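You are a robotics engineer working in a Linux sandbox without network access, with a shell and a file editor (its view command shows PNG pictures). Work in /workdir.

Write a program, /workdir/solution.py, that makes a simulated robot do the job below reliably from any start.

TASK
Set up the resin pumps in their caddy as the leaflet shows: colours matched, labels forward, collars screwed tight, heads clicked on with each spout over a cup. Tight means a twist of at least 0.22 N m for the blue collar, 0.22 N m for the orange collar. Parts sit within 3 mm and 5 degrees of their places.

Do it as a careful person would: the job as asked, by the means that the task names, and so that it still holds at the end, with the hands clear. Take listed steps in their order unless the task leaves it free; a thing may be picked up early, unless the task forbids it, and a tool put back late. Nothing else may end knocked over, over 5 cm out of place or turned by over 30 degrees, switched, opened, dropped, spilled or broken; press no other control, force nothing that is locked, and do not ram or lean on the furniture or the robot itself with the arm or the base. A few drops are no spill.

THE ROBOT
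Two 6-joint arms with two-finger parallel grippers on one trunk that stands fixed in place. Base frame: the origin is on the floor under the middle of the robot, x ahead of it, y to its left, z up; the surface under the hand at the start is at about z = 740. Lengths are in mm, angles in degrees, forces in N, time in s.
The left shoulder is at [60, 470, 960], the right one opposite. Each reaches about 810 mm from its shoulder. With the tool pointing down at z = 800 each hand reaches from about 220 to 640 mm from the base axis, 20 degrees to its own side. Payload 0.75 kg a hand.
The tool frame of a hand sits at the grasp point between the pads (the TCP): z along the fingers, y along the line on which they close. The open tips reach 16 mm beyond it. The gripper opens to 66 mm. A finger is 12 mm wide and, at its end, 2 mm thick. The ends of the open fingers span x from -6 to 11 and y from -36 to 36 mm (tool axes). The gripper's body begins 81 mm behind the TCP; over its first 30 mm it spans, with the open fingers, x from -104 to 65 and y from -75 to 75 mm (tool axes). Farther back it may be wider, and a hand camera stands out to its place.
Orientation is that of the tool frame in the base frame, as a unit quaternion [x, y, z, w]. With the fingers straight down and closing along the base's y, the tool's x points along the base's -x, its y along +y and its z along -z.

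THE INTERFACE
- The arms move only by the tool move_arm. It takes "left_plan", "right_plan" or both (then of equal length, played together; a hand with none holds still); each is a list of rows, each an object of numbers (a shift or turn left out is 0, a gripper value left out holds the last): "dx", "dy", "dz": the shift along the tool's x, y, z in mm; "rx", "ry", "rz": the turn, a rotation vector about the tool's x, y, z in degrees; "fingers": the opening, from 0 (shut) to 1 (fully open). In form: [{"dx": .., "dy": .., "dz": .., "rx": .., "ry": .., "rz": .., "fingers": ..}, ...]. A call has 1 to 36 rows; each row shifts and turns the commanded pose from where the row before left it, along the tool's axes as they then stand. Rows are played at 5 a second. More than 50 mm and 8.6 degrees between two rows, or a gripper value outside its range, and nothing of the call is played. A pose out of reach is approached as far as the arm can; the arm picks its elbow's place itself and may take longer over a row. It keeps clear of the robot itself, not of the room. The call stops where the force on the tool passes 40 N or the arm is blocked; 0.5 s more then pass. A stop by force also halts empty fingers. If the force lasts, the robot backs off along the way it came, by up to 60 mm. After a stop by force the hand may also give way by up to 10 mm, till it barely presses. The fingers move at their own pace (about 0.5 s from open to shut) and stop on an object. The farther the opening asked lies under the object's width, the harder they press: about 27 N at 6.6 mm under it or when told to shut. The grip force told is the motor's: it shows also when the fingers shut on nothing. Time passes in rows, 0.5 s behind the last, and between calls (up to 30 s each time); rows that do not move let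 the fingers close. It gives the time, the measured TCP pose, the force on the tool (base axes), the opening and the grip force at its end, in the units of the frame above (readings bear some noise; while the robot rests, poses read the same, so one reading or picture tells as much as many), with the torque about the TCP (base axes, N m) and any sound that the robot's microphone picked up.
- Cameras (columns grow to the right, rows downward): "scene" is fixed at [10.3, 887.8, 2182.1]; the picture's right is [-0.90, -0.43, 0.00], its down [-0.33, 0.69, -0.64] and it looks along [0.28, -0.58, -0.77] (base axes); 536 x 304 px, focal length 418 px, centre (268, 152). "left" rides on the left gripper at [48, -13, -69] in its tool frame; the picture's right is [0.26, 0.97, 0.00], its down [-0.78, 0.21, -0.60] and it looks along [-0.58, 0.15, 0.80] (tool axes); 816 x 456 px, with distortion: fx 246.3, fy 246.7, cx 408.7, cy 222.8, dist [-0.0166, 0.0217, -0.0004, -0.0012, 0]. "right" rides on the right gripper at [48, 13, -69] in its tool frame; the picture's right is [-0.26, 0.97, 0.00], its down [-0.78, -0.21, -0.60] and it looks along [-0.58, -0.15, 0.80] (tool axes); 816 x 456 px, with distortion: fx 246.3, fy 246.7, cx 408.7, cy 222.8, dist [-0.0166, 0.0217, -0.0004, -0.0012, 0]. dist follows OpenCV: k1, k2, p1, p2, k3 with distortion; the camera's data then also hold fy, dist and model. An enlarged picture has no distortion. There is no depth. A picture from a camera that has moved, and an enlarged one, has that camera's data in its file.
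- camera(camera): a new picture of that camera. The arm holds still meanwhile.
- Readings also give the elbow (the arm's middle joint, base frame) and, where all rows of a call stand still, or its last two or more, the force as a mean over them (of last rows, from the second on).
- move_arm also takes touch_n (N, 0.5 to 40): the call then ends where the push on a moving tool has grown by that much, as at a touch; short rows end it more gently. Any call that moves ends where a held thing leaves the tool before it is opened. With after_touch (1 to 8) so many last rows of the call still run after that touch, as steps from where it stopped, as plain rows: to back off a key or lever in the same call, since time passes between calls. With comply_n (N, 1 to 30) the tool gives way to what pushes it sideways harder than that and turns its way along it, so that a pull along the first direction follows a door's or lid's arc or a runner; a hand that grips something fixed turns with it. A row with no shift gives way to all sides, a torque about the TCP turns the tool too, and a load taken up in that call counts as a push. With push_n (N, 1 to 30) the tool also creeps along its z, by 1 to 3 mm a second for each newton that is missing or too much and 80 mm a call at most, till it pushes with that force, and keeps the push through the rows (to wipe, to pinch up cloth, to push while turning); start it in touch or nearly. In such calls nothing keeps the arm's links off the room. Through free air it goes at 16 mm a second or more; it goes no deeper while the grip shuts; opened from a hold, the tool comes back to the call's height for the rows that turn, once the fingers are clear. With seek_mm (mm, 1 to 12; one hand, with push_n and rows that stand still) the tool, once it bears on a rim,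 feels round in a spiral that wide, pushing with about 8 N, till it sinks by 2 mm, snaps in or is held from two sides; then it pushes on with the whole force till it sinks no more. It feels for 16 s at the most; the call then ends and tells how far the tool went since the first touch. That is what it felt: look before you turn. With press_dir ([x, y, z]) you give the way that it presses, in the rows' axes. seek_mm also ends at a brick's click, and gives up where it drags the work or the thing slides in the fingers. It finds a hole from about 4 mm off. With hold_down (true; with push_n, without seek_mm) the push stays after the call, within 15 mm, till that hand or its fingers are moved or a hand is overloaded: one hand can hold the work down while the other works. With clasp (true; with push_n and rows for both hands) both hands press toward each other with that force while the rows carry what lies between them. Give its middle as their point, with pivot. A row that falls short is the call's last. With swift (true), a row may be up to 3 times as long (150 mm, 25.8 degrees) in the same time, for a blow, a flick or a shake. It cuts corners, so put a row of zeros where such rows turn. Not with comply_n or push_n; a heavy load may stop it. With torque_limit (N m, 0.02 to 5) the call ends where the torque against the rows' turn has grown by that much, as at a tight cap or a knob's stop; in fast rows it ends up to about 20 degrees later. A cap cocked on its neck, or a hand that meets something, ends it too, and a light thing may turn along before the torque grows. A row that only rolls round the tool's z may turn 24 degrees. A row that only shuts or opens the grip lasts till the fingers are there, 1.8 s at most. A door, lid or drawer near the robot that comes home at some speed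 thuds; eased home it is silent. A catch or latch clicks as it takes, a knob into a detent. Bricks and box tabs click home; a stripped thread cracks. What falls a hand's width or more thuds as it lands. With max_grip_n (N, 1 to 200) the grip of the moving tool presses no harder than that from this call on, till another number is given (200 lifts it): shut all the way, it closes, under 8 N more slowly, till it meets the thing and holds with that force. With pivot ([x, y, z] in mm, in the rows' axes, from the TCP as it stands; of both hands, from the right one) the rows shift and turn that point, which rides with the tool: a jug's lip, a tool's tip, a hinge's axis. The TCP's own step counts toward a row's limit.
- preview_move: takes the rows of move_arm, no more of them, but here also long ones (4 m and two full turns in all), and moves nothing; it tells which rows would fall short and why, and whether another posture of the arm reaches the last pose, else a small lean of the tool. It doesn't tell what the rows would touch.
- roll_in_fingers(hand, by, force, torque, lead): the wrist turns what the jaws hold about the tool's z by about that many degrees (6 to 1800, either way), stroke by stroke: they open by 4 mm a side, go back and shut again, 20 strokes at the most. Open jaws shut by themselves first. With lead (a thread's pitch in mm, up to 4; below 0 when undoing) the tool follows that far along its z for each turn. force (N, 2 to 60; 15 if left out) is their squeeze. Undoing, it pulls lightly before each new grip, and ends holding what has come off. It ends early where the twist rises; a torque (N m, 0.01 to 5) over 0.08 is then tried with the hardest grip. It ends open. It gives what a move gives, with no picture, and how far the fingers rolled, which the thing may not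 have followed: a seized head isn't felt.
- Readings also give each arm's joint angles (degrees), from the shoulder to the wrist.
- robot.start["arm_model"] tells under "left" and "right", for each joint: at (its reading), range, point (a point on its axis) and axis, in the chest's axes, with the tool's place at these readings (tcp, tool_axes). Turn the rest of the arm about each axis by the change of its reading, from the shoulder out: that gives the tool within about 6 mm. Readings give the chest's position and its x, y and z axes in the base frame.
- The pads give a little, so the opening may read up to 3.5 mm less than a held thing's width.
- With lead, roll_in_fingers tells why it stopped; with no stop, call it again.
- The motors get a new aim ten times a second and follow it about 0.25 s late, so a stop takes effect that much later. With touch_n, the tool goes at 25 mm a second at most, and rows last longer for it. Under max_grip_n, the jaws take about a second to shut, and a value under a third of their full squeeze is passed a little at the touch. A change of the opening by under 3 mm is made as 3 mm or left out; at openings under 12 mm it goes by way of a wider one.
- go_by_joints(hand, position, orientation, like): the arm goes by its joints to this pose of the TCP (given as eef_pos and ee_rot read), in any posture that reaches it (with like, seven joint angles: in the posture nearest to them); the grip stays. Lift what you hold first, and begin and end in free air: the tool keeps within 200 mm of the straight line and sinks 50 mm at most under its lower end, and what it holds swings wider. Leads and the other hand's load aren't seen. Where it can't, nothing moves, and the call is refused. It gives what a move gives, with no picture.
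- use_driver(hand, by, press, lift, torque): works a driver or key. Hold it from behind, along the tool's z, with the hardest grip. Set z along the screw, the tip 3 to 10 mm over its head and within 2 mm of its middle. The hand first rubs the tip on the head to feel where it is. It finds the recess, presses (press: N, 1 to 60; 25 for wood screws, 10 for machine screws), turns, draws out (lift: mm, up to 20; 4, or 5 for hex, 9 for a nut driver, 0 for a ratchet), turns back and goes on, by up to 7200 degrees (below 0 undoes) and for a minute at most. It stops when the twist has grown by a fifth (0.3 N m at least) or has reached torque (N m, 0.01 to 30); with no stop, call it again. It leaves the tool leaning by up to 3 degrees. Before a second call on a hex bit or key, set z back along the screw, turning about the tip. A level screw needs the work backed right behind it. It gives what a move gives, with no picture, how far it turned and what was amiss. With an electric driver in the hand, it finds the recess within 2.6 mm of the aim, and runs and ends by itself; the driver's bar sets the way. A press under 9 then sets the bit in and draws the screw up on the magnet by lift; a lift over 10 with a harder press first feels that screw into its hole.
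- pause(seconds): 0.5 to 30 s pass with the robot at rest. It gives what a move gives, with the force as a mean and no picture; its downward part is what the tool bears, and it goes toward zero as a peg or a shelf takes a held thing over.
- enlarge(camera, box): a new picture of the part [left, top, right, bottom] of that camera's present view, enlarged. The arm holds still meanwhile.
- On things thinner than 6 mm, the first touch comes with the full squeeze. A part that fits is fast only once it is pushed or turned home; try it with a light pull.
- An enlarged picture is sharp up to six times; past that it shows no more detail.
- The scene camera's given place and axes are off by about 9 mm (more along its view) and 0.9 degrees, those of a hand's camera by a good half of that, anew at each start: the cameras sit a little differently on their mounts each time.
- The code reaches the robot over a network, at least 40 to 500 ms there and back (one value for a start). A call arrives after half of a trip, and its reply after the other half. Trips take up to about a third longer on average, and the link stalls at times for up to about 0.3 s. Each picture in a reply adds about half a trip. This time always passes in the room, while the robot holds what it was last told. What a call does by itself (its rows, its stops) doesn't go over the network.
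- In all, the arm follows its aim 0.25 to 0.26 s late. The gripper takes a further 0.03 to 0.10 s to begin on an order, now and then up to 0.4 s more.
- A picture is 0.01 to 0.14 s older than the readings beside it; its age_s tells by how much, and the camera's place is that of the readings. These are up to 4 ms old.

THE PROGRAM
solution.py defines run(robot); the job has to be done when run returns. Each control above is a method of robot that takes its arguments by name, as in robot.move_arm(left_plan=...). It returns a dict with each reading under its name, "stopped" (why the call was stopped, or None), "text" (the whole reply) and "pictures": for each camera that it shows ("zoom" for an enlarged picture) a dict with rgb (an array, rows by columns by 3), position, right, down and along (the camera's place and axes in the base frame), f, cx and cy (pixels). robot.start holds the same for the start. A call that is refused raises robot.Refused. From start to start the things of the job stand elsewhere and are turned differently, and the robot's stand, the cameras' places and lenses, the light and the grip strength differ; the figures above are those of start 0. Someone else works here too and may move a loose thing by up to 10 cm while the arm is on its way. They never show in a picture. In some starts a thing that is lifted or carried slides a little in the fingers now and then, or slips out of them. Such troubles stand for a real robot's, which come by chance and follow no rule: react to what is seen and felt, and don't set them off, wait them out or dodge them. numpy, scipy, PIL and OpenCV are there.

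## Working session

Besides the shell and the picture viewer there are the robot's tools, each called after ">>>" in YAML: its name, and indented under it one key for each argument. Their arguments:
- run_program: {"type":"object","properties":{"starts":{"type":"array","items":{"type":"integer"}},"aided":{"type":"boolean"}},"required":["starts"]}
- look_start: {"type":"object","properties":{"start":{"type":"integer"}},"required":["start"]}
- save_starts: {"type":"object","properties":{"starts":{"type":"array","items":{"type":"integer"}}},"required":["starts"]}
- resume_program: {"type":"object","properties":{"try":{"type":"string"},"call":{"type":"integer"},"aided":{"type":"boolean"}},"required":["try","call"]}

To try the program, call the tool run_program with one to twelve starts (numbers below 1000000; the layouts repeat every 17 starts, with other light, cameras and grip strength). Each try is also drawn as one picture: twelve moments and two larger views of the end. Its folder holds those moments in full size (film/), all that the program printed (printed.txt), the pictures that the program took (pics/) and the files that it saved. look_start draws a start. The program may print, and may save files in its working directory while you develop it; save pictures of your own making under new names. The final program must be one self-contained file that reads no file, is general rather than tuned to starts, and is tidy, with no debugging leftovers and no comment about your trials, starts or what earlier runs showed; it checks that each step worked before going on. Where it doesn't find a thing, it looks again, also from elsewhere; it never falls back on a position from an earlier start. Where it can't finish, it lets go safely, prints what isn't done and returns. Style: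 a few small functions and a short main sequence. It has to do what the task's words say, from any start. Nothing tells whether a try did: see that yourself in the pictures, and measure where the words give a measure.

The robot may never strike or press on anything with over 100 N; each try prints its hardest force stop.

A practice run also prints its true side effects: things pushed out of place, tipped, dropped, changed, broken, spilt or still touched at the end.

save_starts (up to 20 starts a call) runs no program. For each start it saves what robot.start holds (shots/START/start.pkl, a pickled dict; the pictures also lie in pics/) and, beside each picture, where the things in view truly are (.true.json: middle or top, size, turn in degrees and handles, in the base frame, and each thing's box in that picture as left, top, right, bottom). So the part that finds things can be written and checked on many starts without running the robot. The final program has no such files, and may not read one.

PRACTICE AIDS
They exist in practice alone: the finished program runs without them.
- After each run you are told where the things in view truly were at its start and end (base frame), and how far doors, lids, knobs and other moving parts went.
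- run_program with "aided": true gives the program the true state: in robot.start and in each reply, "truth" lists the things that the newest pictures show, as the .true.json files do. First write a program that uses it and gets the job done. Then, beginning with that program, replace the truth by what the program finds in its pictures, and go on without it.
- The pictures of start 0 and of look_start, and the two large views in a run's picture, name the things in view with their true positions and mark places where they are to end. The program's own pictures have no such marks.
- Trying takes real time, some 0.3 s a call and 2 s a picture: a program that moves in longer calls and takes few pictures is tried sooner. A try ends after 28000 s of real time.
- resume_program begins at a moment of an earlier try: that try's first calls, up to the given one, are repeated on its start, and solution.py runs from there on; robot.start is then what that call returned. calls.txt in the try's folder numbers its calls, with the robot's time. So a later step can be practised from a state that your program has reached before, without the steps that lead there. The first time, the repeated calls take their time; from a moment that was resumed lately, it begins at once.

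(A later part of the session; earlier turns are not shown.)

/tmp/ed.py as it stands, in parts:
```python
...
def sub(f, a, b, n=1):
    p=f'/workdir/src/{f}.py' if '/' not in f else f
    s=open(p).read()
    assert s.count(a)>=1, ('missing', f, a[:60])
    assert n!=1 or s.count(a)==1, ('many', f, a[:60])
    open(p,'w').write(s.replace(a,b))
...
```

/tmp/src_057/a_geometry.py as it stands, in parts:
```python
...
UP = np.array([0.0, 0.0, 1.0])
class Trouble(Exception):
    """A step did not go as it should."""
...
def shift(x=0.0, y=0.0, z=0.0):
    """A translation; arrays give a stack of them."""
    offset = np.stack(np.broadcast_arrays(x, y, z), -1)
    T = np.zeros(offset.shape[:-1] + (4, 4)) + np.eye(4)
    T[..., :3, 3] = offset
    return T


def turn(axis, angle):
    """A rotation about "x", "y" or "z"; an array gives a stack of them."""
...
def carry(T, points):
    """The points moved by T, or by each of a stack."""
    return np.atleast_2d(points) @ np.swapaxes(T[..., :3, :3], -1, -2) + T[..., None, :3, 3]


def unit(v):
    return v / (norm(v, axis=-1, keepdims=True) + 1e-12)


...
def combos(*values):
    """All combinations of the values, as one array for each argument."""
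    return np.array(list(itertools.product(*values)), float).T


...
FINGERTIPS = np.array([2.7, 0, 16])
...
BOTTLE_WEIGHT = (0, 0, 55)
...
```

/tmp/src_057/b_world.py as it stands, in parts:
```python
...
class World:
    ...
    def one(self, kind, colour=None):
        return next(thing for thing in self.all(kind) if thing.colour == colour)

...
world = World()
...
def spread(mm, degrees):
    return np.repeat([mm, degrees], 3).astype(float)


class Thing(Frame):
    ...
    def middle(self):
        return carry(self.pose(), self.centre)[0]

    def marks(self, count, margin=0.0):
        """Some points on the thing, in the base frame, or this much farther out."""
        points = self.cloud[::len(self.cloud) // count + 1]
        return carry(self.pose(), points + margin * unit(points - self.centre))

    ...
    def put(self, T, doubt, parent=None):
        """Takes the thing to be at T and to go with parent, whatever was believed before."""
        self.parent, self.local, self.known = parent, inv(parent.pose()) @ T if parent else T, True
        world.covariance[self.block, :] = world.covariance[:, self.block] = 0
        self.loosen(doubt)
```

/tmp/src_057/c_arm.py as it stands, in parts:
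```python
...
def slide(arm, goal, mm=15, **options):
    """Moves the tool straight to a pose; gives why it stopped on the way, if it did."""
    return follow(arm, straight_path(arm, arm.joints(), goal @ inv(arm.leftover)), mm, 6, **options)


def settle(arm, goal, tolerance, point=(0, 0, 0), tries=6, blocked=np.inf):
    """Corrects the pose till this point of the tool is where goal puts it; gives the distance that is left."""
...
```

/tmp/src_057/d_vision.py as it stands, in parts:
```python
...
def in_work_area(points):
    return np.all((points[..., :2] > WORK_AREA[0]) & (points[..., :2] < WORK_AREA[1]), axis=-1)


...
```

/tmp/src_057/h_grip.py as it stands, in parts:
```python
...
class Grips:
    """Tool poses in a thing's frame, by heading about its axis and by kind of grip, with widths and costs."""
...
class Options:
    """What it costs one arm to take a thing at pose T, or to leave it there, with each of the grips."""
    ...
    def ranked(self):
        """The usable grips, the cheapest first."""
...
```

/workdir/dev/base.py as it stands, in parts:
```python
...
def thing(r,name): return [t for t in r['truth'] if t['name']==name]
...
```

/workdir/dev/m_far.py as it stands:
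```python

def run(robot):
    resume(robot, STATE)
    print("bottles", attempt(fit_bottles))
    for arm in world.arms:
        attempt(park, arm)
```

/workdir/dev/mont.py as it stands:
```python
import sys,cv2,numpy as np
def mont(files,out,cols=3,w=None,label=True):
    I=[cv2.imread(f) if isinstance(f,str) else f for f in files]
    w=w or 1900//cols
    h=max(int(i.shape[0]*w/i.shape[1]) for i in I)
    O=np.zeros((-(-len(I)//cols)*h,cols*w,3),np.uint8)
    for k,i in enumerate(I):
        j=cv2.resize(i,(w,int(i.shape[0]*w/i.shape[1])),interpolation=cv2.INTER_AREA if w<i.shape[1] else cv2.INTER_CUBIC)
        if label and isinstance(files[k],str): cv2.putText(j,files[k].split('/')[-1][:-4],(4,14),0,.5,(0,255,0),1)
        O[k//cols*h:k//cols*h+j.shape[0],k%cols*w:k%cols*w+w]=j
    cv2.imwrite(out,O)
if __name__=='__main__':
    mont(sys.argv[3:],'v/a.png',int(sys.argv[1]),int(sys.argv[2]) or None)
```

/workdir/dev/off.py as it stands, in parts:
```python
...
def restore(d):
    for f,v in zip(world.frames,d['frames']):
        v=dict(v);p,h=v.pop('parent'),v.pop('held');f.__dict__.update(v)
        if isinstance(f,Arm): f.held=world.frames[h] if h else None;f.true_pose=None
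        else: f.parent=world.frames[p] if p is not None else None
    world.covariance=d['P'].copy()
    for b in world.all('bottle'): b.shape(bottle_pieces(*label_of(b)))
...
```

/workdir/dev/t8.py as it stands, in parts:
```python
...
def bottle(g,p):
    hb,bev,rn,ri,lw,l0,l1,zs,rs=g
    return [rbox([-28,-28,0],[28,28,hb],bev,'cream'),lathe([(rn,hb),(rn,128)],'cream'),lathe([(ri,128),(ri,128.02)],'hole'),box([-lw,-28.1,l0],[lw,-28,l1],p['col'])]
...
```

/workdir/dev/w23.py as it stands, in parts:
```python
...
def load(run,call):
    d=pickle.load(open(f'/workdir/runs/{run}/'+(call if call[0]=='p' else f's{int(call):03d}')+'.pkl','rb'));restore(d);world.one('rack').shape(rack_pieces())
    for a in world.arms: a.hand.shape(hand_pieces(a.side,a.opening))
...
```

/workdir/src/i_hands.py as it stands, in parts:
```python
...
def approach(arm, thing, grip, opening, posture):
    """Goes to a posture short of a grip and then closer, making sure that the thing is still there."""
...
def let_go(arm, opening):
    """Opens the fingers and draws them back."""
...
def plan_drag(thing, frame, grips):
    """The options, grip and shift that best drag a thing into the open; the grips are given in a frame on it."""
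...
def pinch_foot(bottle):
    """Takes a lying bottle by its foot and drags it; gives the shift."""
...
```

View /workdir/runs/059_start6801/film.png

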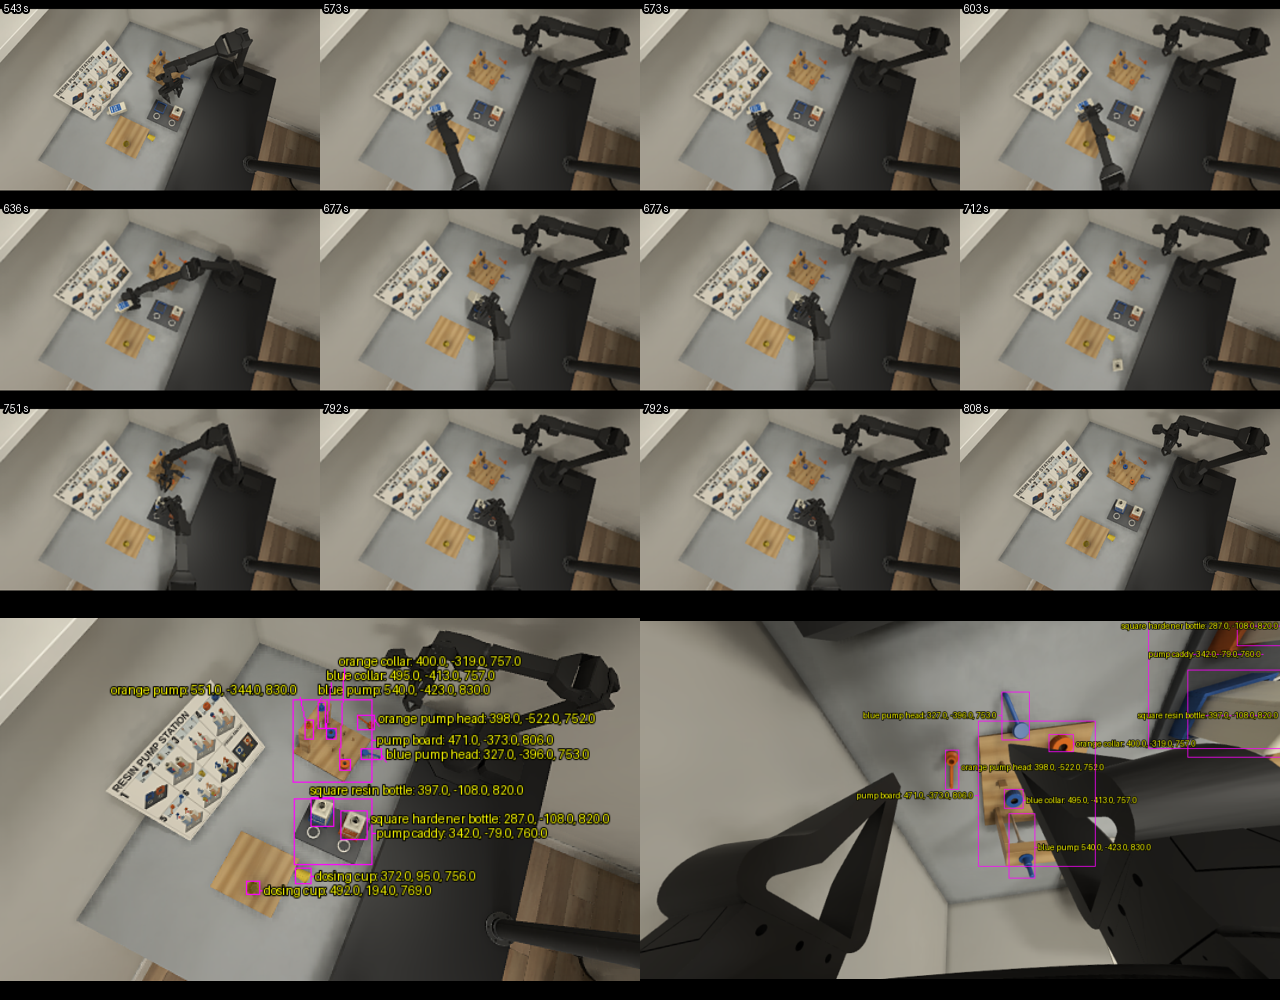

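```bash
cd /workdir && cat src/h_grip.py; sed -n 1,80p src/f_plan.py
```

```text
# ---------------------------------------------------------------- choosing grips

# Where each kind may be pinched: height on its axis, width, step between the headings that suit, and a cost.
GRIP_SITES = {"bottle": [(119, 27.4, 15, 0.0), (80, 56, 90, 1.0), (55, 56, 90, 1.0)],
              "pump": [(9, 14, 15, 0.0), (27, 8, 15, 0.3)],
              "collar": [(10, 35.7, 15, 0.0)],
              "head": [(19, 26, 15, 0.0), (2, 17, 15, 0.5)],
              "cup": [(31, 35, 15, 0.0), (16, 32, 15, 0.5)]}
SQUEEZE = {"caddy": 200, "bottle": 200, "pump": 200, "collar": 200, "head": 200, "cup": 6}
HEADINGS = np.arange(0, 360, 15)
BACK_OFF = 45.0


def opening_for(width):
    return min(width + 20, FULL_OPENING)


def depth_inside(pieces, points):
    """How deep the deepest of the points lies in the pieces; below 0 if all are outside."""
    return max(-(points @ piece.planes[:, :3].T + piece.planes[:, 3]).max(1).min() for piece in pieces)


class Grips:
    """Tool poses in a thing's frame, by heading about its axis and by kind of grip, with widths and costs."""

    def __init__(self, poses, widths, costs=0.0, headings=HEADINGS):
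        self.poses = turn("z", headings)[:, None] @ poses
        self.widths, self.costs = np.array(widths), costs + np.zeros(self.poses.shape[:2])

    def one(self, grip):
        return self.poses[grip], self.widths[grip[1]]


@functools.cache
def grips_on(thing):
    """The grips in which the fingers touch nothing of the thing but the place they pinch."""
    kinds = [(*site, lean, short) for site in GRIP_SITES[thing.kind] for lean in range(-180, 180, 10) for short in (0, 5, 10)]
    height, width, step, cost, lean, short = np.transpose(kinds)
    grips = Grips(shift(z=height) @ turn("y", 180 + lean) @ shift(z=-short), width, cost + (short / 10) ** 2)
    if thing.kind == "cup":  # its tilt doesn't show to a camera that is level with its rim
        eye = (grips.poses @ world.arms[0].mount)[..., 2, 3]
        grips.costs += 1.5 * ramp(np.abs(eye - thing.corners[:, 2].max()), 16, 8)
    hands = {width: hand_pieces(1, width + 5) + hand_pieces(-1, width + 5)[4:5] for width in set(width)}
    period = (SYMMETRY[thing.kind] or 15) // 15
    for heading, kind in itertools.product(range(period), range(len(kinds))):
        in_hand = inv(grips.poses[heading, kind])
        if HEADINGS[heading] % step[kind] or depth_inside(hands[width[kind]], carry(in_hand, thing.cloud)) > -1.6:
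            grips.costs[heading::period, kind] = np.inf
    return grips


class Options:
    """What it costs one arm to take a thing at pose T, or to leave it there, with each of the grips."""

    def __init__(self, arm, thing, T, rise, grips=None, padding=PADDING):
        self.arm, self.grips = arm, grips or grips_on(thing)
        self.room = Room(arm, thing, arm.other().hand, padding=padding)
        self.costs, self.checked = self.grips.costs.copy(), set()
        self.q, usable = np.zeros((3, *self.costs.shape, 6)), np.isfinite(self.costs)
        tool = T @ self.grips.poses[usable]
        self.q[:, usable], cost = postures(arm, tool @ shift(z=-BACK_OFF), tool, shift(z=rise) @ tool)
        self.costs[usable] += cost
        self.dangles = dangles(thing, self.grips.poses[0])
        if thing.kind == "bottle":
            self.costs[usable] += 6 * ramp(norm((tool[:, :3, 3] - carry(T, BOTTLE_WEIGHT))[:, :2], axis=1), 15, 55)

    def check(self, grip):
        """Adds to a grip's cost for want of clearance; tells whether that was done before."""
        if grip in self.checked:
            return True
        self.checked.add(grip)
        back, at, up = self.q[:, grip[0], grip[1]]
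        opening = opening_for(self.grips.widths[grip[1]])
        gap = self.room.clearance(at, opening, limit=16)
        if gap > 4:
            gap = min(gap, self.room.clearance(np.array([back, (back + at) / 2, (at + up) / 2, up]), opening, limit=16).min())
        self.costs[grip] += 3 * ramp(gap, 16, 4) ** 2 if gap > 4 else np.inf
        return False

    def ranked(self):
        """The usable grips, the cheapest first."""
        given = np.zeros(self.costs.shape)
        while np.isfinite((self.costs + given).min()):
            grip = np.unravel_index((self.costs + given).argmin(), given.shape)
            if self.check(grip):
                given[grip] = np.inf
                yield grip


def detour(options, a, b):
    """What it costs to carry the thing between postures: more if the wrist bends over, or if a bottle would swing."""
    a, b = np.broadcast_arrays(a, b)
    cost = np.nan_to_num(ramp(travel(a, b), 90, 270) + 2.5 * (a[..., 4] * b[..., 4] < 0))
    risky = options.dangles & (np.abs(a[..., 4] * b[..., 4]) > 0)
    if risky.any():
        between = np.linspace(a[risky], b[risky], 5)[1:-1]
        axes = np.broadcast_to(options.grips.poses[..., 2, :3], a[..., :3].shape)[risky]
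        cost[risky] += 4 * ~np.all(np.abs(levelled(options.arm, between, axes) - between) < 60, axis=(0, 2))
    return cost


def best_pair(take, leave, extra):
    """The cheapest grip for both taking and leaving a thing, given the extra cost of each heading it may end in."""
    turns = np.flatnonzero(np.isfinite(extra))
    ahead = (turns[:, None] + np.arange(len(HEADINGS))) % len(HEADINGS)
    extra = extra[turns, None, None] + detour(take, take.q[2], leave.q[2][ahead])
    while len(turns):
        totals = take.costs + leave.costs[ahead] + extra
        index, heading, kind = np.unravel_index(totals.argmin(), totals.shape)
        if not np.isfinite(totals.min()):
            break
        if take.check((heading, kind)) and leave.check((ahead[index, heading], kind)):
            return totals.min(), (heading, kind)
    return np.inf, None


@functools.cache
def swept_hand(side, width):
    """The pieces of a hand as it closes on this width, and points on them."""
    pairs = zip(hand_pieces(side, width), hand_pieces(side, opening_for(width)))
    pieces = [Piece(np.vstack([shut.corners, wide.corners]), shut.colour) for shut, wide in pairs]
    return pieces, np.vstack([piece.skin(4 if piece.colour == "finger" else 16) for piece in pieces])


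def hand_gap(giver, first, second):
    """How far apart two hands stay that hold one thing; each grip is a pose and a width."""
    pieces, points = swept_hand(giver.side, first[1])[0], swept_hand(-giver.side, second[1])[1]
    points = carry(inv(first[0]) @ second[0], points)
    fingers = [piece for piece in pieces if piece.colour == "finger"]
    return min(-depth_inside(fingers, points), -depth_inside([p for p in pieces if p not in fingers], points) - 6)


def best_handover(take, leave, extra):
    """The cheapest pair of grips for one hand to take a thing and the other to leave it: cost and both grips."""
    firsts, ends = list(itertools.islice(take.ranked(), 250)), list(itertools.islice(leave.ranked(), 250))
    seconds = {}
    for (heading, kind), turned in itertools.product(ends, np.flatnonzero(np.isfinite(extra))):
        grip = ((heading - turned) % len(HEADINGS), kind)
        seconds[grip] = min(seconds.get(grip, np.inf), leave.costs[heading, kind] + extra[turned])
    best = (np.inf, None, None)
    if firsts and seconds:
        ways = [np.array([take.grips.poses[grip][:3, 2] for grip in grips]) for grips in (firsts, seconds)]
        facing = angle_between(ways[0][:, None], ways[1])
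        costs = np.add.outer([take.costs[grip] for grip in firsts], list(seconds.values())) + 6 * ramp(facing, 130, 60) ** 2
        for i, j in zip(*np.unravel_index(np.argsort(costs, axis=None)[:4000], costs.shape)):
            if costs[i, j] >= best[0]:
                break
            first, second = firsts[i], list(seconds)[j]
            gap = hand_gap(take.arm, take.grips.one(first), leave.grips.one(second))
            if gap > 3 and costs[i, j] + 2 * ramp(gap, 9, 3) < best[0]:
                best = (costs[i, j] + 2 * ramp(gap, 9, 3), first, second)
    return best


# ---------------------------------------------------------------- planning a transfer

REST_SPOTS = [(245, 55), (250, 120), (330, 70), (490, -90), (260, -220), (260, 220), (270, -320), (520, -160)]
LIFT = {"bottle": 45, "pump": 135, "collar": 40, "head": 40, "cup": 30}
PUMP_HEIGHTS = (140, 128, 106, 26)


class Place:
    """Where a thing is to go: a pose on a base (None for the table), and the extra cost of each heading.

    The heights are those above it at which to stop and look; below the last but 10 mm, the fit gets tight.
    """

    def __init__(self, thing, base, local, heights, extra=None):
        self.thing, self.base, self.local, self.heights, self.extra = thing, base, local, heights, extra
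        if extra is None:
            self.extra = np.where((HEADINGS == 0) | (SYMMETRY[thing.kind] == 0), 0, np.inf)

    def pose(self):
        return self.base.pose() @ self.local if self.base else self.local

    def options(self):
        return [Options(arm, self.thing, self.pose(), self.heights[0]) for arm in world.arms]


def free_spots(thing, radius):
    room = Room(world.arms[0], thing, world.arms[1].hand)
    return [spot for spot in REST_SPOTS if room.tree.query((*spot, TABLE + 10))[0] > radius + 12]


def rest_places(thing, goal=None):
    """Free places where the thing can stand, each costed by the way on from there to a goal."""
    if thing.kind == "pump":
        places = [(world.one("rack"), shift(*RACK_HOLE[thing.colour]), PUMP_HEIGHTS)]
    else:
        places = [(None, shift(*spot, TABLE), (30, 10)) for spot in free_spots(thing, norm(thing.corners[:, :2], axis=1).max())]
    for where in places:
        place = Place(thing, *where, np.full(len(HEADINGS), 3.0))
        for turned in range(len(HEADINGS) if goal else 0):
            extra = np.roll(goal.extra, turned)
            place.extra[turned] += min(best_pair(*pair, extra)[0] for pair in zip(goal.options, place.options))
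        yield place


def lying_places(arm):
    """Free places for the held thing, in whatever turn lets the hand bring it lowest."""
    thing, balls = arm.held, hand_balls(arm.side, round(opening_for(arm.width)), PADDING)
    heading, lean, roll = combos(range(0, 360, 45), range(0, 81, 20), range(0, 360, 45))
    tools = turn("z", heading) @ turn("y", 180 + lean) @ turn("z", roll)
    x, y, z = carry(tools @ thing.local, thing.centre)[:, 0].T
    lowest = np.minimum(carry(tools @ thing.local, thing.corners)[..., 2].min(1),
                        (carry(tools, balls[:, :3])[..., 2] - balls[:, 3]).min(1) - 5)
    choices = []
    for spot in free_spots(thing, thing.radius):
        poses = shift(spot[0] - x, spot[1] - y, TABLE - lowest) @ tools
        costs = postures(arm, poses, shift(z=30) @ poses)[1] + (z - lowest) / 5
        choices += [(costs[k], poses[k] @ thing.local) for k in np.argsort(costs)[:6]]
    return [Place(thing, None, T, (30, 10)) for _, T in sorted(choices, key=lambda choice: choice[0])]


def plan_transfer(thing, goal, padding):
    """The best first leg towards a place: cost, the first hand's options and grip, the second's grip or None, and its end."""
    takes = [Options(arm, thing, thing.pose(), LIFT[thing.kind], padding=padding) for arm in world.arms]
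    plans = [(np.inf, None, None, None, None)]

    def carrying(place):
        for take, leave in zip(takes, place.options):
            cost, grip = best_pair(take, leave, place.extra)
            plans.append((cost, take, grip, None, place))

    def passing(place):
        for take, leave in zip(takes, place.options[::-1]):
            cost, grip, second = best_handover(take, leave, place.extra)
            plans.append((cost + 6, take, grip, second, place))

    def least():
        return min(plans, key=lambda plan: plan[0])

    if goal:
        carrying(goal)
    if least()[0] > 4.5:
        rests = [place for place in rest_places(thing, goal) if norm(place.pose()[:3, 3] - thing.pose()[:3, 3]) > 30]
        for place in rests:
            carrying(place)
        if least()[0] > 8 and goal:
            passing(goal)
        for place in sorted(rests, key=lambda place: place.extra.min())[:3]:
            if least()[0] > 8 + place.extra.min():
                passing(place)
    return least()


def meeting(giver, thing, grip):
    """The postures in which one hand offers the thing and the other waits short of this grip on it."""
    turns = np.zeros((1500, 4, 4)) + np.eye(4)
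    turns[:, :3, :3] = Rotation.random(len(turns), random_state=0).as_matrix()
    spots = np.random.default_rng(0).uniform((280, -70, 960), (400, 70, 1050), (len(turns), 3))
    poses, taker, back = shift(*spots.T) @ turns, giver.other(), shift(z=-BACK_OFF)
    giving, first = postures(giver, poses @ inv(thing.local), poses @ inv(thing.local) @ back)
    taking, second = postures(taker, poses @ grip @ back, poses @ grip)
    apart = (giver.links(giving[0])[3] - taker.links(taking[1])[3])[:, 1, 3] * giver.side
    cost = first + second + 4 * ramp(apart, 300, 100) + travel(giving[0], giver.joints()) / 100
    if thing.kind == "bottle":
        cost += angle_between(poses[:, :3, 2], UP) / 15
    rooms = Room(giver, taker.hand), Room(taker, giver.hand, thing)
    for k in np.argsort(cost)[:np.isfinite(cost).sum()]:
        if (rooms[0].clearance(giving[:, k], giver.opening, load_points(thing, thing.local)).min() > 25
                and rooms[1].clearance(taking[:, k], FULL_OPENING).min() > 25):
            return giving[0, k], taking[0, k]
    raise Trouble(f"the hands cannot meet over the {thing}")


# ---------------------------------------------------------------- reach and clearance

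PADDING = 8


@functools.cache
def hand_balls(side, opening, padding):
    """Balls (x, y, z, radius) that cover a hand; the fingertips may come closer to things than the rest."""
    balls = []
    for piece in hand_pieces(side, opening):
        gap, radius = (7, max(padding, 0) / 4 - 4.5) if piece.colour == "finger" else (3 * max(padding, 4), padding)
        balls += [(*point, radius) for point in piece.skin(gap)]
    return np.array(balls)


def arm_cloud(arm):
    """Points on the hand, forearm and upper arm."""
    links, limb = arm.links(arm.joints()), [(30, 0), (30, FOREARM + 30)]
    return np.vstack([carry(arm.pose(), arm.hand.cloud), carry(links[2], lathe(limb, "robot", FLANGE, 8).skin(20)),
                      carry(links[1], lathe(limb, "robot", np.eye(4), 8).skin(20))])


class Room:
    """What one arm has to keep clear of, leaving out the things named; the other arm may be about to descend."""

    def __init__(self, arm, *without, padding=PADDING, descent=0):
        self.arm, self.padding, other = arm, padding, arm.other()
        things = world.solids(arm.hand, arm.held, other.hand, *without)
        clouds = [carry(thing.pose(), thing.cloud) for thing in things] + [np.zeros((1, 3))]
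        if other.hand not in without:
            clouds += list(arm_cloud(other) - np.linspace((0, 0, 0), descent * UP, 1 + int(descent / 15))[:, None])
        self.tree = cKDTree(np.vstack(clouds), balanced_tree=False, compact_nodes=False)
        planes = [piece.planes @ inv(thing.pose()) for thing in things for piece in thing.pieces] + [np.array([(0, 0, 1, 0)])]
        self.planes, self.firsts = np.vstack(planes), np.cumsum([0] + [len(some) for some in planes[:-1]])
        surveyed = all(thing.known for thing in world.all("rack", "bottle"))
        self.floor = TABLE if surveyed else TABLE + 165

    def gaps(self, points, radii=0.0, limit=40.0):
        """The least clearance, up to limit, of each stack of balls."""
        near = self.tree.query(points, distance_upper_bound=limit + np.max(radii))[0]
        close = near < 7
        outside = np.maximum.reduceat(points[close] @ self.planes[:, :3].T + self.planes[:, 3], self.firsts, axis=1)
        near[close] = np.minimum(near[close], outside.min(1))
        x, y, z = np.moveaxis(points, -1, 0)
        robot = np.minimum(np.maximum(x - STAND_FRONT, z - STAND_TOP), np.hypot(x - MAST_X, y) - MAST_RADIUS)
        return np.minimum((np.min([near, robot, z - self.floor, 720 - np.abs(y)], axis=0) - radii).min(-1), limit)

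    def clearance(self, q, opening, load=None, limit=40.0):
        """The clearance of the arm, and of a load given as points in the tool frame, at each q."""
        links, balls = self.arm.links(q), hand_balls(self.arm.side, round(opening), self.padding)
        if load is not None:
            balls = np.vstack([balls, np.c_[load, np.ones(len(load))]])
        forearm = carry(links[2], np.linspace((0, 0, 0), (FOREARM, 0, 0), 7))
        return np.minimum(self.gaps(carry(links[-1], balls[:, :3]), balls[:, 3], limit), self.gaps(forearm, 45, limit))


def load_points(thing, in_hand):
    return carry(in_hand, thing.cloud[::len(thing.cloud) // 150 + 1]) if thing else None


def strain(q):
    """How awkward a posture is for fine work: 0 at ease, infinite where it will not do."""
    room = np.minimum(q - JOINT_LIMITS[0], JOINT_LIMITS[1] - q).min(-1)
    bend = np.abs(q[..., 4])
    cost = ramp(room, 25, 0) * 2 + ramp(bend, 35, 12) * 2 + ramp(q[..., 2], 55, 22) * 2 + ramp(np.abs(q[..., 3]), 60, 170)
    return np.where((room > 0) & (bend > 12) & (q[..., 2] > 22), cost, np.inf)


def travel(a, b):
    return norm((a - b) * (1, 1, 1, 0.7, 0.7, 0.5), axis=-1)


def postures(arm, *stages):
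    """For stacks of poses that follow each other closely: the best joint angles of each, and their strain."""
    q = np.array([[arm.inverse(T, bend) for T in stages] for bend in (1, -1)])
    cost = strain(q).max(1)
    cost[np.abs(np.diff(q, axis=1)).max((1, 3), initial=0) > 60] = np.inf
    best, each = cost.argmin(0), np.arange(cost.shape[1])
    return np.swapaxes(q[best, :, each], 0, 1), cost[best, each]
```

```bash
cd /workdir && cat dev/off.py; ls -t dev /tmp/*.py | head -40; sed -n 80,186p src/f_plan.py
```

```text
"""offline access to the program: from off import *"""
import glob,pickle,os,sys,time
for f in sorted(glob.glob('/workdir/src/*.py')): exec(compile(open(f).read(),f,'exec'))
sys.path.insert(0,'/workdir/dev')
from mont import mont
np.set_printoptions(precision=1,suppress=True,linewidth=200)
class Fake:
    Refused=KeyError
    def __init__(s,n=0): s.start=pickle.load(open(f'/workdir/shots/{n}/start.pkl','rb'))
furnish(Fake())
def restore(d):
    for f,v in zip(world.frames,d['frames']):
        v=dict(v);p,h=v.pop('parent'),v.pop('held');f.__dict__.update(v)
        if isinstance(f,Arm): f.held=world.frames[h] if h else None;f.true_pose=None
        else: f.parent=world.frames[p] if p is not None else None
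    world.covariance=d['P'].copy()
    for b in world.all('bottle'): b.shape(bottle_pieces(*label_of(b)))
def pic(run,n,state=True):
    d=pickle.load(open(glob.glob(f'/workdir/runs/{run}')[0]+f'/p{n:03d}.pkl','rb'))
    arm=[a for a in world.arms if a.name==d['arm']][0]
    if state: restore(d)
    else:
        for a in world.arms:
            v=[f for f in d['frames'] if f.get('name')==a.name][0];a.let_wander(norm(v['readings']-a.readings))
            for k in('readings','to_joints','leftover','opening','grey'): setattr(a,k,v[k])
            a.true_pose=None
    for a in world.arms: a.hand.shape(hand_pieces(a.side,a.opening))
    im=cv2.imdecode(d['jpg'],1);p=Picture(arm,logarithms(im[...,::-1])-arm.grey,d['f'],d['centre']);p.im=im;p.truth=d['truth'];p.n=n;return p
def draw(p,items=None,im=None,col=(0,255,0)):
    im=p.im.copy() if im is None else im
    for t,T in items or posed(world.solids()):
        for u in visible_outline(p,t,T,posed(world.solids(t)))[1]: cv2.circle(im,(int(u[0]),int(u[1])),1,col,-1)
    cv2.putText(im,str(p.n),(5,25),0,.9,(0,0,255),2);return im
log=lambda *a:0
/tmp/res_main.py
/tmp/solution_057.py
/tmp/solution_050.py
/tmp/solution_044.py
/tmp/e4.py
/tmp/e3.py
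/tmp/e2.py
/tmp/e1.py
/tmp/ed.py

dev:
m_far.py
x2.py
x1.py
m_pb.py
m_moved.py
m_lay.py
hook.py
m_cad.py
w47.py
w46.py
w45.py
w44.py
w43.py
w41.py
w42.py
w40.py
w39.py
w38.py
w37.py
w36.py
w35.py
brief
w34.py
w33.py
m_bot.py
w32.py
m_col.py
w31.py
w30.py


def joint_path(stops):
    """Joint angles along straight lines through the stops; while the wrist is almost straight, only its bend changes."""
    corners, bend = [stops[0]], np.eye(6)[4]
    for a, b in zip(stops, stops[1:]):
        if a[4] * b[4] < 0 or min(abs(a[4]), abs(b[4])) < 12:
            before, after = np.maximum(np.abs([a[4], b[4]]) - 12, 1e-6)
            middle = a + (b - a) * before / (before + after)
            corners += [middle + bend * (np.clip(end[4], -12, 12) - middle[4]) for end in (a, b)]
        corners.append(b)
    return np.vstack([np.linspace(a, b, int(travel(a, b) / 1.5) + 2)[1:] for a, b in zip(corners, corners[1:])])


def dangles(thing, grips):
    """Whether these grips take a bottle by its neck, so that it swings if the hand tips."""
    return (thing.kind == "bottle") & (norm(grips[..., :3, 3] - BOTTLE_WEIGHT, axis=-1) > 45)


def hanging(arm):
    return arm.held and dangles(arm.held, inv(arm.held.local)) and arm.held.pose()[2, 2] > 0.8


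def levelled(arm, q, axis):
    """These postures with the tool turned about its grasp point so that an axis of it is upright; NaN where it cannot be."""
    poses = arm.forward(q)
    poses[..., :3, :3] = aligning((poses[..., :3, :3] * axis[..., None, :]).sum(-1), UP)[..., :3, :3] @ poses[..., :3, :3]
    level = arm.inverse(poses, np.sign(q[..., 4]))
    return np.where((level > JOINT_LIMITS[0]) & (level < JOINT_LIMITS[1]), level, np.nan)


def route(arm, goal, opening):
    """Joint angles that lead clear of everything to goal, rising on the way where that is needed."""
    start, room = arm.joints(), Room(arm)
    load = load_points(arm.held, arm.held and arm.held.local)
    raised = [np.array([0, -lift, 0.3 * lift, 0, 0, 0]) for lift in (0, 6, 14, 26, 42)]
    vias = sorted(([start + a, goal + b] for a in raised for b in raised),
                  key=lambda via: travel(via[0], start) + travel(via[1], goal))
    scatter = raised[2] + np.random.default_rng(0).normal(size=(300, 2, 6)) * (14, 14, 18, 25, 25, 25)
    vias += list(np.array([start, goal]) + scatter[np.argsort(travel(scatter, 0).sum(1))])

    def clearance(q):
        swung = arm.forward(q)[:, None, :3, 3] - np.outer((60, 95), UP)
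        return np.minimum(room.clearance(q, opening, load, 25), room.gaps(swung, 30) if hanging(arm) else 25)

    ends = clearance(np.array([start, goal]))
    for level, margin, via in itertools.product((True, False)[not hanging(arm):], (22, 10), vias):
        path = joint_path(np.vstack([start, np.clip(via, *JOINT_LIMITS), goal]))
        path = levelled(arm, path, arm.held.local[:3, 2]) if level else path
        if np.all(np.abs(np.diff(np.vstack([start, path, goal]), axis=0)) < 8):
            need = np.minimum(np.minimum(ends[0] + travel(path, start) - 4, ends[1] + travel(path, goal) - 4), margin)
            if all(np.all(clearance(path[k::5]) >= need[k::5]) for k in range(min(5, len(path)))):
                return path
    raise Trouble(f"no clear way for the {arm.name} arm")


def follow_range(arm, room, poses, posture, opening):
    """The joint angles for as many of these tool poses as the arm can go through from a posture."""
    path = arm.inverse(poses, np.sign(posture[4]))
    path = path[:np.r_[np.abs(np.diff(np.vstack([posture, path]), axis=0)).max(1) < 25, False].argmin()]
    if not len(path):
        return path
    good = np.isfinite(strain(path)) & (room.clearance(path, opening) > 6) | (travel(path, posture) < 4)
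    return path[:np.r_[good, False].argmin()]


def go(arm, goal, opening=None):
    """Moves to these joint angles; the fingers keep their grip, or take this opening on the way."""
    for _ in range(5):
        if abs(arm.readings[4]) < 5:
            bend_wrist(arm, np.sign(goal[4]))
        path = route(arm, goal, max(arm.opening, opening or 0))
        stopped = follow(arm, path, *((28, 6.5) if arm.held else (40, 8.2)), opening=opening)
        if stopped and stopped != FELL_SHORT:
            raise Trouble(f"the {arm.name} arm was stopped: {stopped}")
        if travel(arm.joints(), goal) < 12:
            return
    raise Trouble(f"the {arm.name} arm did not get there")


def park(arm):
    goal = arm.inverse(shift(270, 480 * arm.side, 1000) @ turn("y", 180), 1)
    if travel(arm.joints(), goal) > 10:
        go(arm, goal)


def viewpoints(arm, target, distance, slant, unlike=(), thing=None, descent=0):
    """Ever better (cost, posture) that show target from about this distance and slant, unlike the directions named."""
    heading, tilt, roll, far = combos(range(0, 360, 20), (3, 18, 32, 46, 60, 72), range(0, 360, 30), (1, 1.3, 1.7, 2.3))
    sight = shift(*target) @ turn("z", heading) @ turn("y", 180 - tilt) @ turn("z", roll) @ shift(z=-distance * far)
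    (q,), cost = postures(arm, sight @ turn("x", -22) @ inv(arm.camera.local))
    cost = cost / 2 + np.abs(tilt - slant) / 15 + (far - 1) * 3 + travel(q, arm.joints()) / 70
    for direction in unlike:
        cost += 4 * ramp(angle_between(sight[:, :3, 2], direction), 50, 0)
    idle = () if arm.other().held else (arm.other().hand,)
    room, load = Room(arm, *idle, descent=descent), load_points(arm.held, arm.held and arm.held.local)
    marks = thing.marks(30) if thing else np.array([target])
    others, least = posed(world.solids(thing, arm.held, arm.hand, *idle)), np.inf
    for k in np.argsort(cost):
        if cost[k] < least and room.clearance(q[k], FULL_OPENING, load) > 25:
            eye = sight[k, :3, 3]
            hidden = np.mean(cast(eye, unit(marks - eye), others)[0] < norm(marks - eye, axis=1) - 8)
            if cost[k] + 6 * hidden < least:
                least = cost[k] + 6 * hidden
                yield least, q[k]
```

```bash
cd /workdir && cp /tmp/src_057/i_hands.py src/i_hands.py && python3 - <<'P'
import sys; sys.path.insert(0,'dev')
from ed import sub
sub('i_hands','''def plan_drag(thing, frame, grips):
    """The options, grip and shift that best drag a thing into the open; the grips are given in a frame on it."""''','''def plan_drag(thing, frame, grips, along=None):
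    """The options, grip and shift that best drag a thing into the open, in any direction or roughly along one.

    The grips are given in a frame on the thing.
    """''')
sub('i_hands','''    ways = np.flatnonzero(in_work_area(ends - (60, 0, 0)))
''','''    ways = np.flatnonzero(in_work_area(ends - (60, 0, 0)) if along is None else drags[:, -1, :3, 3] @ along > 63)
''')
sub('i_hands','''def hook_top(thing):
''','''def fingertips(most):
    """Tool poses with the shut fingertips at the origin, leaning by up to so many degrees."""
    lean, roll = combos(range(0, most + 1, 10), range(0, 360, 30))
    return Grips(turn("y", 180 + lean) @ turn("z", roll) @ shift(*-FINGERTIPS), 0 * lean, lean / 20)


def sweep(bottle):
    """Pushes a lying bottle towards the robot with the shut fingers at its far side; gives the shift."""
    across, tips = unit(np.cross(bottle.pose()[:3, 2], UP)), fingertips(80)
    across *= -np.sign(across[0])
    beside = shift(*carry(bottle.pose(), BOTTLE_WEIGHT)[0] - 42 * across + 8 * UP)
    tips.costs[tips.poses[..., :3, 2] @ across < -0.2] = np.inf
    options, grip, drag = plan_drag(bottle, beside, tips, across)
    arm, pose = options.arm, inv(bottle.pose()) @ beside @ tips.poses[grip]
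    approach(arm, bottle, pose, 0, options.q[0][grip])
    settle(arm, bottle.pose() @ pose, 3, tries=3)
    slide(arm, drag @ arm.pose(), 8)
    let_go(arm, 0)
    return shift(*0.8 * drag[:3, 3])


def hook_top(thing):
''')
sub('i_hands','''    top = shift(*thing.middle()[:2], thing.marks(300)[:, 2].max() - 3)
    lean, roll = combos(range(0, 51, 10), range(0, 360, 30))
    tips = Grips(turn("y", 180 + lean) @ turn("z", roll) @ shift(*-FINGERTIPS), 0 * lean, lean / 20)
''','''    top, tips = shift(*thing.middle()[:2], thing.marks(300)[:, 2].max() - 3), fingertips(50)
''')
sub('i_hands','''    drag = pinch_foot(thing) if thing.kind == "bottle" else hook_top(thing)
    thing.put(drag @ thing.pose(), spread(8, 12))
''','''    for drag in (pinch_foot, sweep) if thing.kind == "bottle" else (hook_top,):
        with contextlib.suppress(Trouble):
            return thing.put(drag(thing) @ thing.pose(), spread(8, 12))
    raise Trouble(f"the {thing} cannot be drawn within reach")
''')
P
cat dev/w47.py; cat dev/x2.py; grep -n "def in_work_area" -A6 src/*.py; grep -n "BOTTLE_WEIGHT =" src/*.py; grep -n "FINGERTIPS =" src/*.py
```

```text
import off
from off import *
from multiprocessing import Pool
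runs={}
for run in sorted(glob.glob('/workdir/runs/0[23]*')):
    if os.path.exists(run+'/end.pkl') and os.path.exists(run+'/p030.pkl') and 'install' in open(run+'/log.txt').read()[3000:] and '>> install' not in open(run+'/log.txt').read()[:1000]: runs[run.split('start')[1]]=os.path.basename(run)
def job(run):
    restore(pickle.load(open(f'/workdir/runs/{run}/end.pkl','rb')));final={a.name:a.camera.local.copy() for a in world.arms};out=[]
    for n in (1,2):
        p=pic(run,n);a=p.arm;off.photograph=lambda *x:p
        b=a.camera.block;world.covariance[b,:]=0;world.covariance[:,b]=0;world.covariance[b,b]=np.diag(np.square((3.5,3.5,7,.5,.5,.5)));a.camera.local=a.mount.copy()
        ok=find_fingers(a);out.append((run[-2:],a.name,ok,untwist(inv(final[a.name])@a.camera.local)[:3],untwist(inv(a.mount)@final[a.name])[:3]))
    return out
with Pool(2) as P: R=sum(P.map(job,list(runs.values())),[])
E=np.array([r[3] for r in R if r[2]]);print(len(R),E.mean(0),E.std(0))
for r in R:
    if not r[2] or norm(r[3])>1.2: print(*r)
import off
from off import *
from multiprocessing import Pool
print([j['range'] for j in world.robot.start['arm_model']['right']['joints']] if 'joints' in world.robot.start['arm_model']['right'] else world.robot.start['arm_model']['right'].keys())
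restore(pickle.load(open('/workdir/runs/057_start6801/end.pkl','rb')))
b=world.one('bottle','blue')
def ok(f):
    try: f(); return True
    except Trouble: return False
def foot(b, ups=(0,), zs=(14,)):
    lean,up,z = combos(range(-90, 91, 10),ups,zs)
    return plan_drag(b,b.pose(),Grips(shift(up,0,z) @ turn("y", lean), 0 * lean + 56, 0.0, (0, 90, 180, 270)))
def top(b, near, most):
    m=b.middle(); to=unit((by_nearness(m)[0].shoulder-m)*(1,1,0))
    t = shift(*(m+near*to)[:2], b.marks(300)[:, 2].max() - 3)
    lean, roll = combos(range(0, most, 10), range(0, 360, 30))
    return plan_drag(b,t,Grips(turn("y", 180 + lean) @ turn("z", roll) @ shift(*-FINGERTIPS), 0 * lean, lean / 20))
def job(s):
    x,y,yaw=s
    b.put(shift(x,y,768)@turn('z',yaw)@turn('y',90)@shift(z=-64),spread(1,1))
    A=any(next(Options(a,b,b.pose(),45,padding=-4).ranked(),None) is not None for a in world.arms)
    if A: return s,'A'
    r=''
    r+='F' if ok(lambda:foot(b)) else '-'
    r+='G' if ok(lambda:foot(b,(-14,0,14),(4,14))) else '-'
    r+='T' if ok(lambda:top(b,0,51)) else '-'
    r+='U' if ok(lambda:top(b,0,81)) else '-'
    r+='V' if ok(lambda:top(b,18,81)) else '-'
    return s,r
S=[(x,y,yaw) for x in (600,640,680,710) for y in (-100,-30,30,100) for yaw in (0,45,90,135,180,225,270,315)]
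with Pool(2) as P: R=dict(P.map(job,S))
for x in (600,640,680,710):
    for y in (-100,-30,30,100): print(x,y,' '.join(R[(x,y,yaw)].ljust(5) for yaw in (0,45,90,135,180,225,270,315)))
src/d_vision.py:93:def in_work_area(points):
src/d_vision.py-94-    return np.all((points[..., :2] > WORK_AREA[0]) & (points[..., :2] < WORK_AREA[1]), axis=-1)
src/d_vision.py-95-
src/d_vision.py-96-
src/d_vision.py-97-def photograph(arm, points):
src/d_vision.py-98-    """An enlarged picture from this hand's camera that takes in these points, as far as it can."""
src/d_vision.py-99-    view = world.robot.start["pictures"][arm.name]
src/a_geometry.py:166:BOTTLE_WEIGHT = (0, 0, 55)
src/a_geometry.py:164:FINGERTIPS = np.array([2.7, 0, 16])
```

```bash
cd /workdir && cat > dev/x3.py <<'P'
import off
from off import *
from multiprocessing import Pool
restore(pickle.load(open('/workdir/runs/057_start6801/end.pkl','rb')))
b=world.one('bottle','blue')
class Done(Exception): pass
def stop(*a): raise Done
off.approach=stop; off.close_on=stop
def ok(f):
    try: f(b)
    except Done: return True
    except Trouble: return False
def job(s):
    x,y,yaw=s
    b.put(shift(x,y,768)@turn('z',yaw)@turn('y',90)@shift(z=-64),spread(1,1))
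    A=any(next(Options(a,b,b.pose(),45,padding=-4).ranked(),None) is not None for a in world.arms)
    if A: return s,'A'
    return s,('F' if ok(pinch_foot) else '-')+('S' if ok(sweep) else '-')
S=[(x,y,yaw) for x in (600,640,680,710) for y in (-100,-30,30,100) for yaw in (0,45,90,135,180,225,270,315)]
with Pool(2) as P: R=dict(P.map(job,S))
for x in (600,640,680,710):
    for y in (-100,-30,30,100): print(x,y,' '.join(R[(x,y,yaw)].ljust(5) for yaw in (0,45,90,135,180,225,270,315)))
P
cd dev && time python3 x3.py
```

```text
600 -100 A     A     FS    A     A     A     A     A    
600 -30 F-    A     A     A     A     A     A     A    
600 30 F-    A     A     A     A     A     A     A    
600 100 A     A     A     A     A     A     FS    A    
640 -100 A     A     --    A     A     A     A     --   
640 -30 --    FS    A     A     A     A     A     --   
640 30 --    --    A     A     A     A     A     FS   
640 100 A     --    A     A     A     A     --    A    
680 -100 F-    A     --    A     A     A     A     --   
680 -30 --    F-    --    --    A     A     --    --   
680 30 --    --    --    A     A     --    --    F-   
680 100 F-    --    A     A     A     A     --    A    
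710 -100 --    F-    --    --    A     A     A     --   
710 -30 --    --    --    --    --    A     --    --   
710 30 --    --    --    A     --    --    --    --   
710 100 --    --    A     A     A     --    --    F-   
real	0m8.379s
user	0m15.368s
sys	0m0.143s
```

```bash
cd /workdir && cat > dev/x3.py <<'P'
import off
from off import *
from multiprocessing import Pool
restore(pickle.load(open('/workdir/runs/057_start6801/end.pkl','rb')))
b=world.one('bottle','blue')
def ok(f):
    try: f(); return True
    except Trouble: return False
def foot(b, sides=(0,), z=14, short=0, up=0):
    lean,side = combos(range(-90, 91, 10),sides)
    return plan_drag(b,b.pose(),Grips(shift(0,0,z) @ turn("y", lean)@turn("x",side)@shift(z=-short), 0 * lean + 56, 0.0, (0, 90, 180, 270)))
def job(s):
    x,y,yaw=s
    b.put(shift(x,y,768)@turn('z',yaw)@turn('y',90)@shift(z=-64),spread(1,1))
    A=any(next(Options(a,b,b.pose(),45,padding=-4).ranked(),None) is not None for a in world.arms)
    if A: return s,'A'
    return s,''.join(c if ok(f) else '-' for c,f in (('F',lambda:foot(b)),('G',lambda:foot(b,(-15,0,15))),('H',lambda:foot(b,(-15,0,15),14,10)),('I',lambda:foot(b,(-25,-15,0,15,25),14,14))))
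S=[(x,y,yaw) for x in (600,640,680,710) for y in (-100,-30,30,100) for yaw in (0,45,90,135,180,225,270,315)]
with Pool(2) as P: R=dict(P.map(job,S))
for x in (600,640,680,710):
    for y in (-100,-30,30,100): print(x,y,' '.join(R[(x,y,yaw)].ljust(5) for yaw in (0,45,90,135,180,225,270,315)))
P
cd dev && time python3 x3.py
```

```text
600 -100 A     A     FGHI  A     A     A     A     A    
600 -30 FGHI  A     A     A     A     A     A     A    
600 30 FGHI  A     A     A     A     A     A     A    
600 100 A     A     A     A     A     A     FGHI  A    
640 -100 A     A     -GHI  A     A     A     A     ---I 
640 -30 -GHI  FGHI  A     A     A     A     A     --HI 
640 30 --HI  --HI  A     A     A     A     A     FGHI 
640 100 A     ---I  A     A     A     A     --HI  A    
680 -100 FGHI  A     ---I  A     A     A     A     ---- 
680 -30 --HI  FGHI  ----  ----  A     A     ----  ---- 
680 30 --HI  ----  ----  A     A     ----  ----  FGHI 
680 100 FGHI  ----  A     A     A     A     ---I  A    
710 -100 -GHI  FGHI  ----  ----  A     A     A     ---- 
710 -30 ----  ----  ----  ----  ----  A     ----  ---- 
710 30 ----  ----  ----  A     ----  ----  ----  ---- 
710 100 -GHI  ----  A     A     A     ----  ----  FGHI 
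real	0m20.831s
user	0m39.989s
sys	0m0.140s
```

```bash
cd /workdir && cp /tmp/src_057/i_hands.py src/i_hands.py && python3 - <<'P'
import sys; sys.path.insert(0,'dev')
from ed import sub
sub('i_hands','''    """Takes a lying bottle by its foot and drags it; gives the shift."""
    lean = np.arange(-90, 91, 10)
    grips = Grips(shift(z=14) @ turn("y", lean), 0 * lean + 56, 0.0, (0, 90, 180, 270))
''','''    """Takes a lying bottle by its foot, for a long reach aslant and with the very tips, and drags it; gives the shift."""
    lean, side, short = combos(range(-90, 91, 10), (-16, -8, 0, 8, 16), (0, 5, 10))
    poses = shift(z=14) @ turn("y", lean) @ turn("x", side) @ shift(z=-short)
    grips = Grips(poses, 0 * lean + 56, np.abs(side) / 8 + short / 10, (0, 90, 180, 270))
''')
P
dev/mkres 057_start6801 276 dev/m_far.py
```

```text
2611 solution.py
```

>>> resume_program:
  try: "057_start6801"
  call: 276
  aided: true

```text
start 6801: the program ran to its end; ended at 770 s after 116 calls; force stops 0; side effects: none; picture: runs/060_start6801/film.png
truly, at the start (base frame, mm): pump caddy middle [535.0, -86.0, 760.0], turned -87.0 degrees; square resin bottle middle [691.0, 128.0, 768.0], turned -94.0 degrees; blue pump middle [540.0, -423.0, 830.0], turned -98.0 degrees; dosing cup middle [372.0, 95.0, 756.0], turned 79.0 degrees; square hardener bottle middle [417.0, 208.0, 812.0], turned 36.0 degrees; orange pump middle [551.0, -344.0, 830.0], turned -98.0 degrees; dosing cup middle [494.0, 193.0, 769.0], turned 168.0 degrees; blue collar middle [495.0, -413.0, 757.0], turned -9.0 degrees; blue pump head middle [327.0, -396.0, 753.0], turned -77.0 degrees; orange collar middle [400.0, -319.0, 757.0], turned 132.0 degrees; orange pump head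 middle [398.0, -522.0, 752.0], turned -107.0 degrees; bottle board middle [516.0, 150.0, 744.0], turned -91.0 degrees; pump board middle [471.0, -373.0, 806.0], turned -98.0 degrees
truly, at the end (base frame, mm): pump caddy middle [342.0, -79.0, 760.0], turned -180.0 degrees; square resin bottle middle [398.0, -107.0, 820.0], turned -180.0 degrees; blue pump middle [540.0, -423.0, 830.0], turned -98.0 degrees; dosing cup middle [372.0, 95.0, 756.0], turned 79.0 degrees; square hardener bottle middle [287.0, -108.0, 820.0], turned -180.0 degrees; orange pump middle [551.0, -344.0, 830.0], turned -98.0 degrees; dosing cup middle [492.0, 194.0, 769.0], turned 168.0 degrees; blue collar middle [495.0, -413.0, 757.0], turned -9.0 degrees; blue pump head middle [327.0, -396.0, 753.0], turned -77.0 degrees; orange collar middle [400.0, -319.0, 757.0], turned 132.0 degrees; orange pump head middle [398.0, -522.0, 752.0], turned -107.0 degrees; pump board middle [471.0, -373.0, 806.0], turned -98.0 degrees
the blue bottle cannot be set down as it is held
bottles True
```

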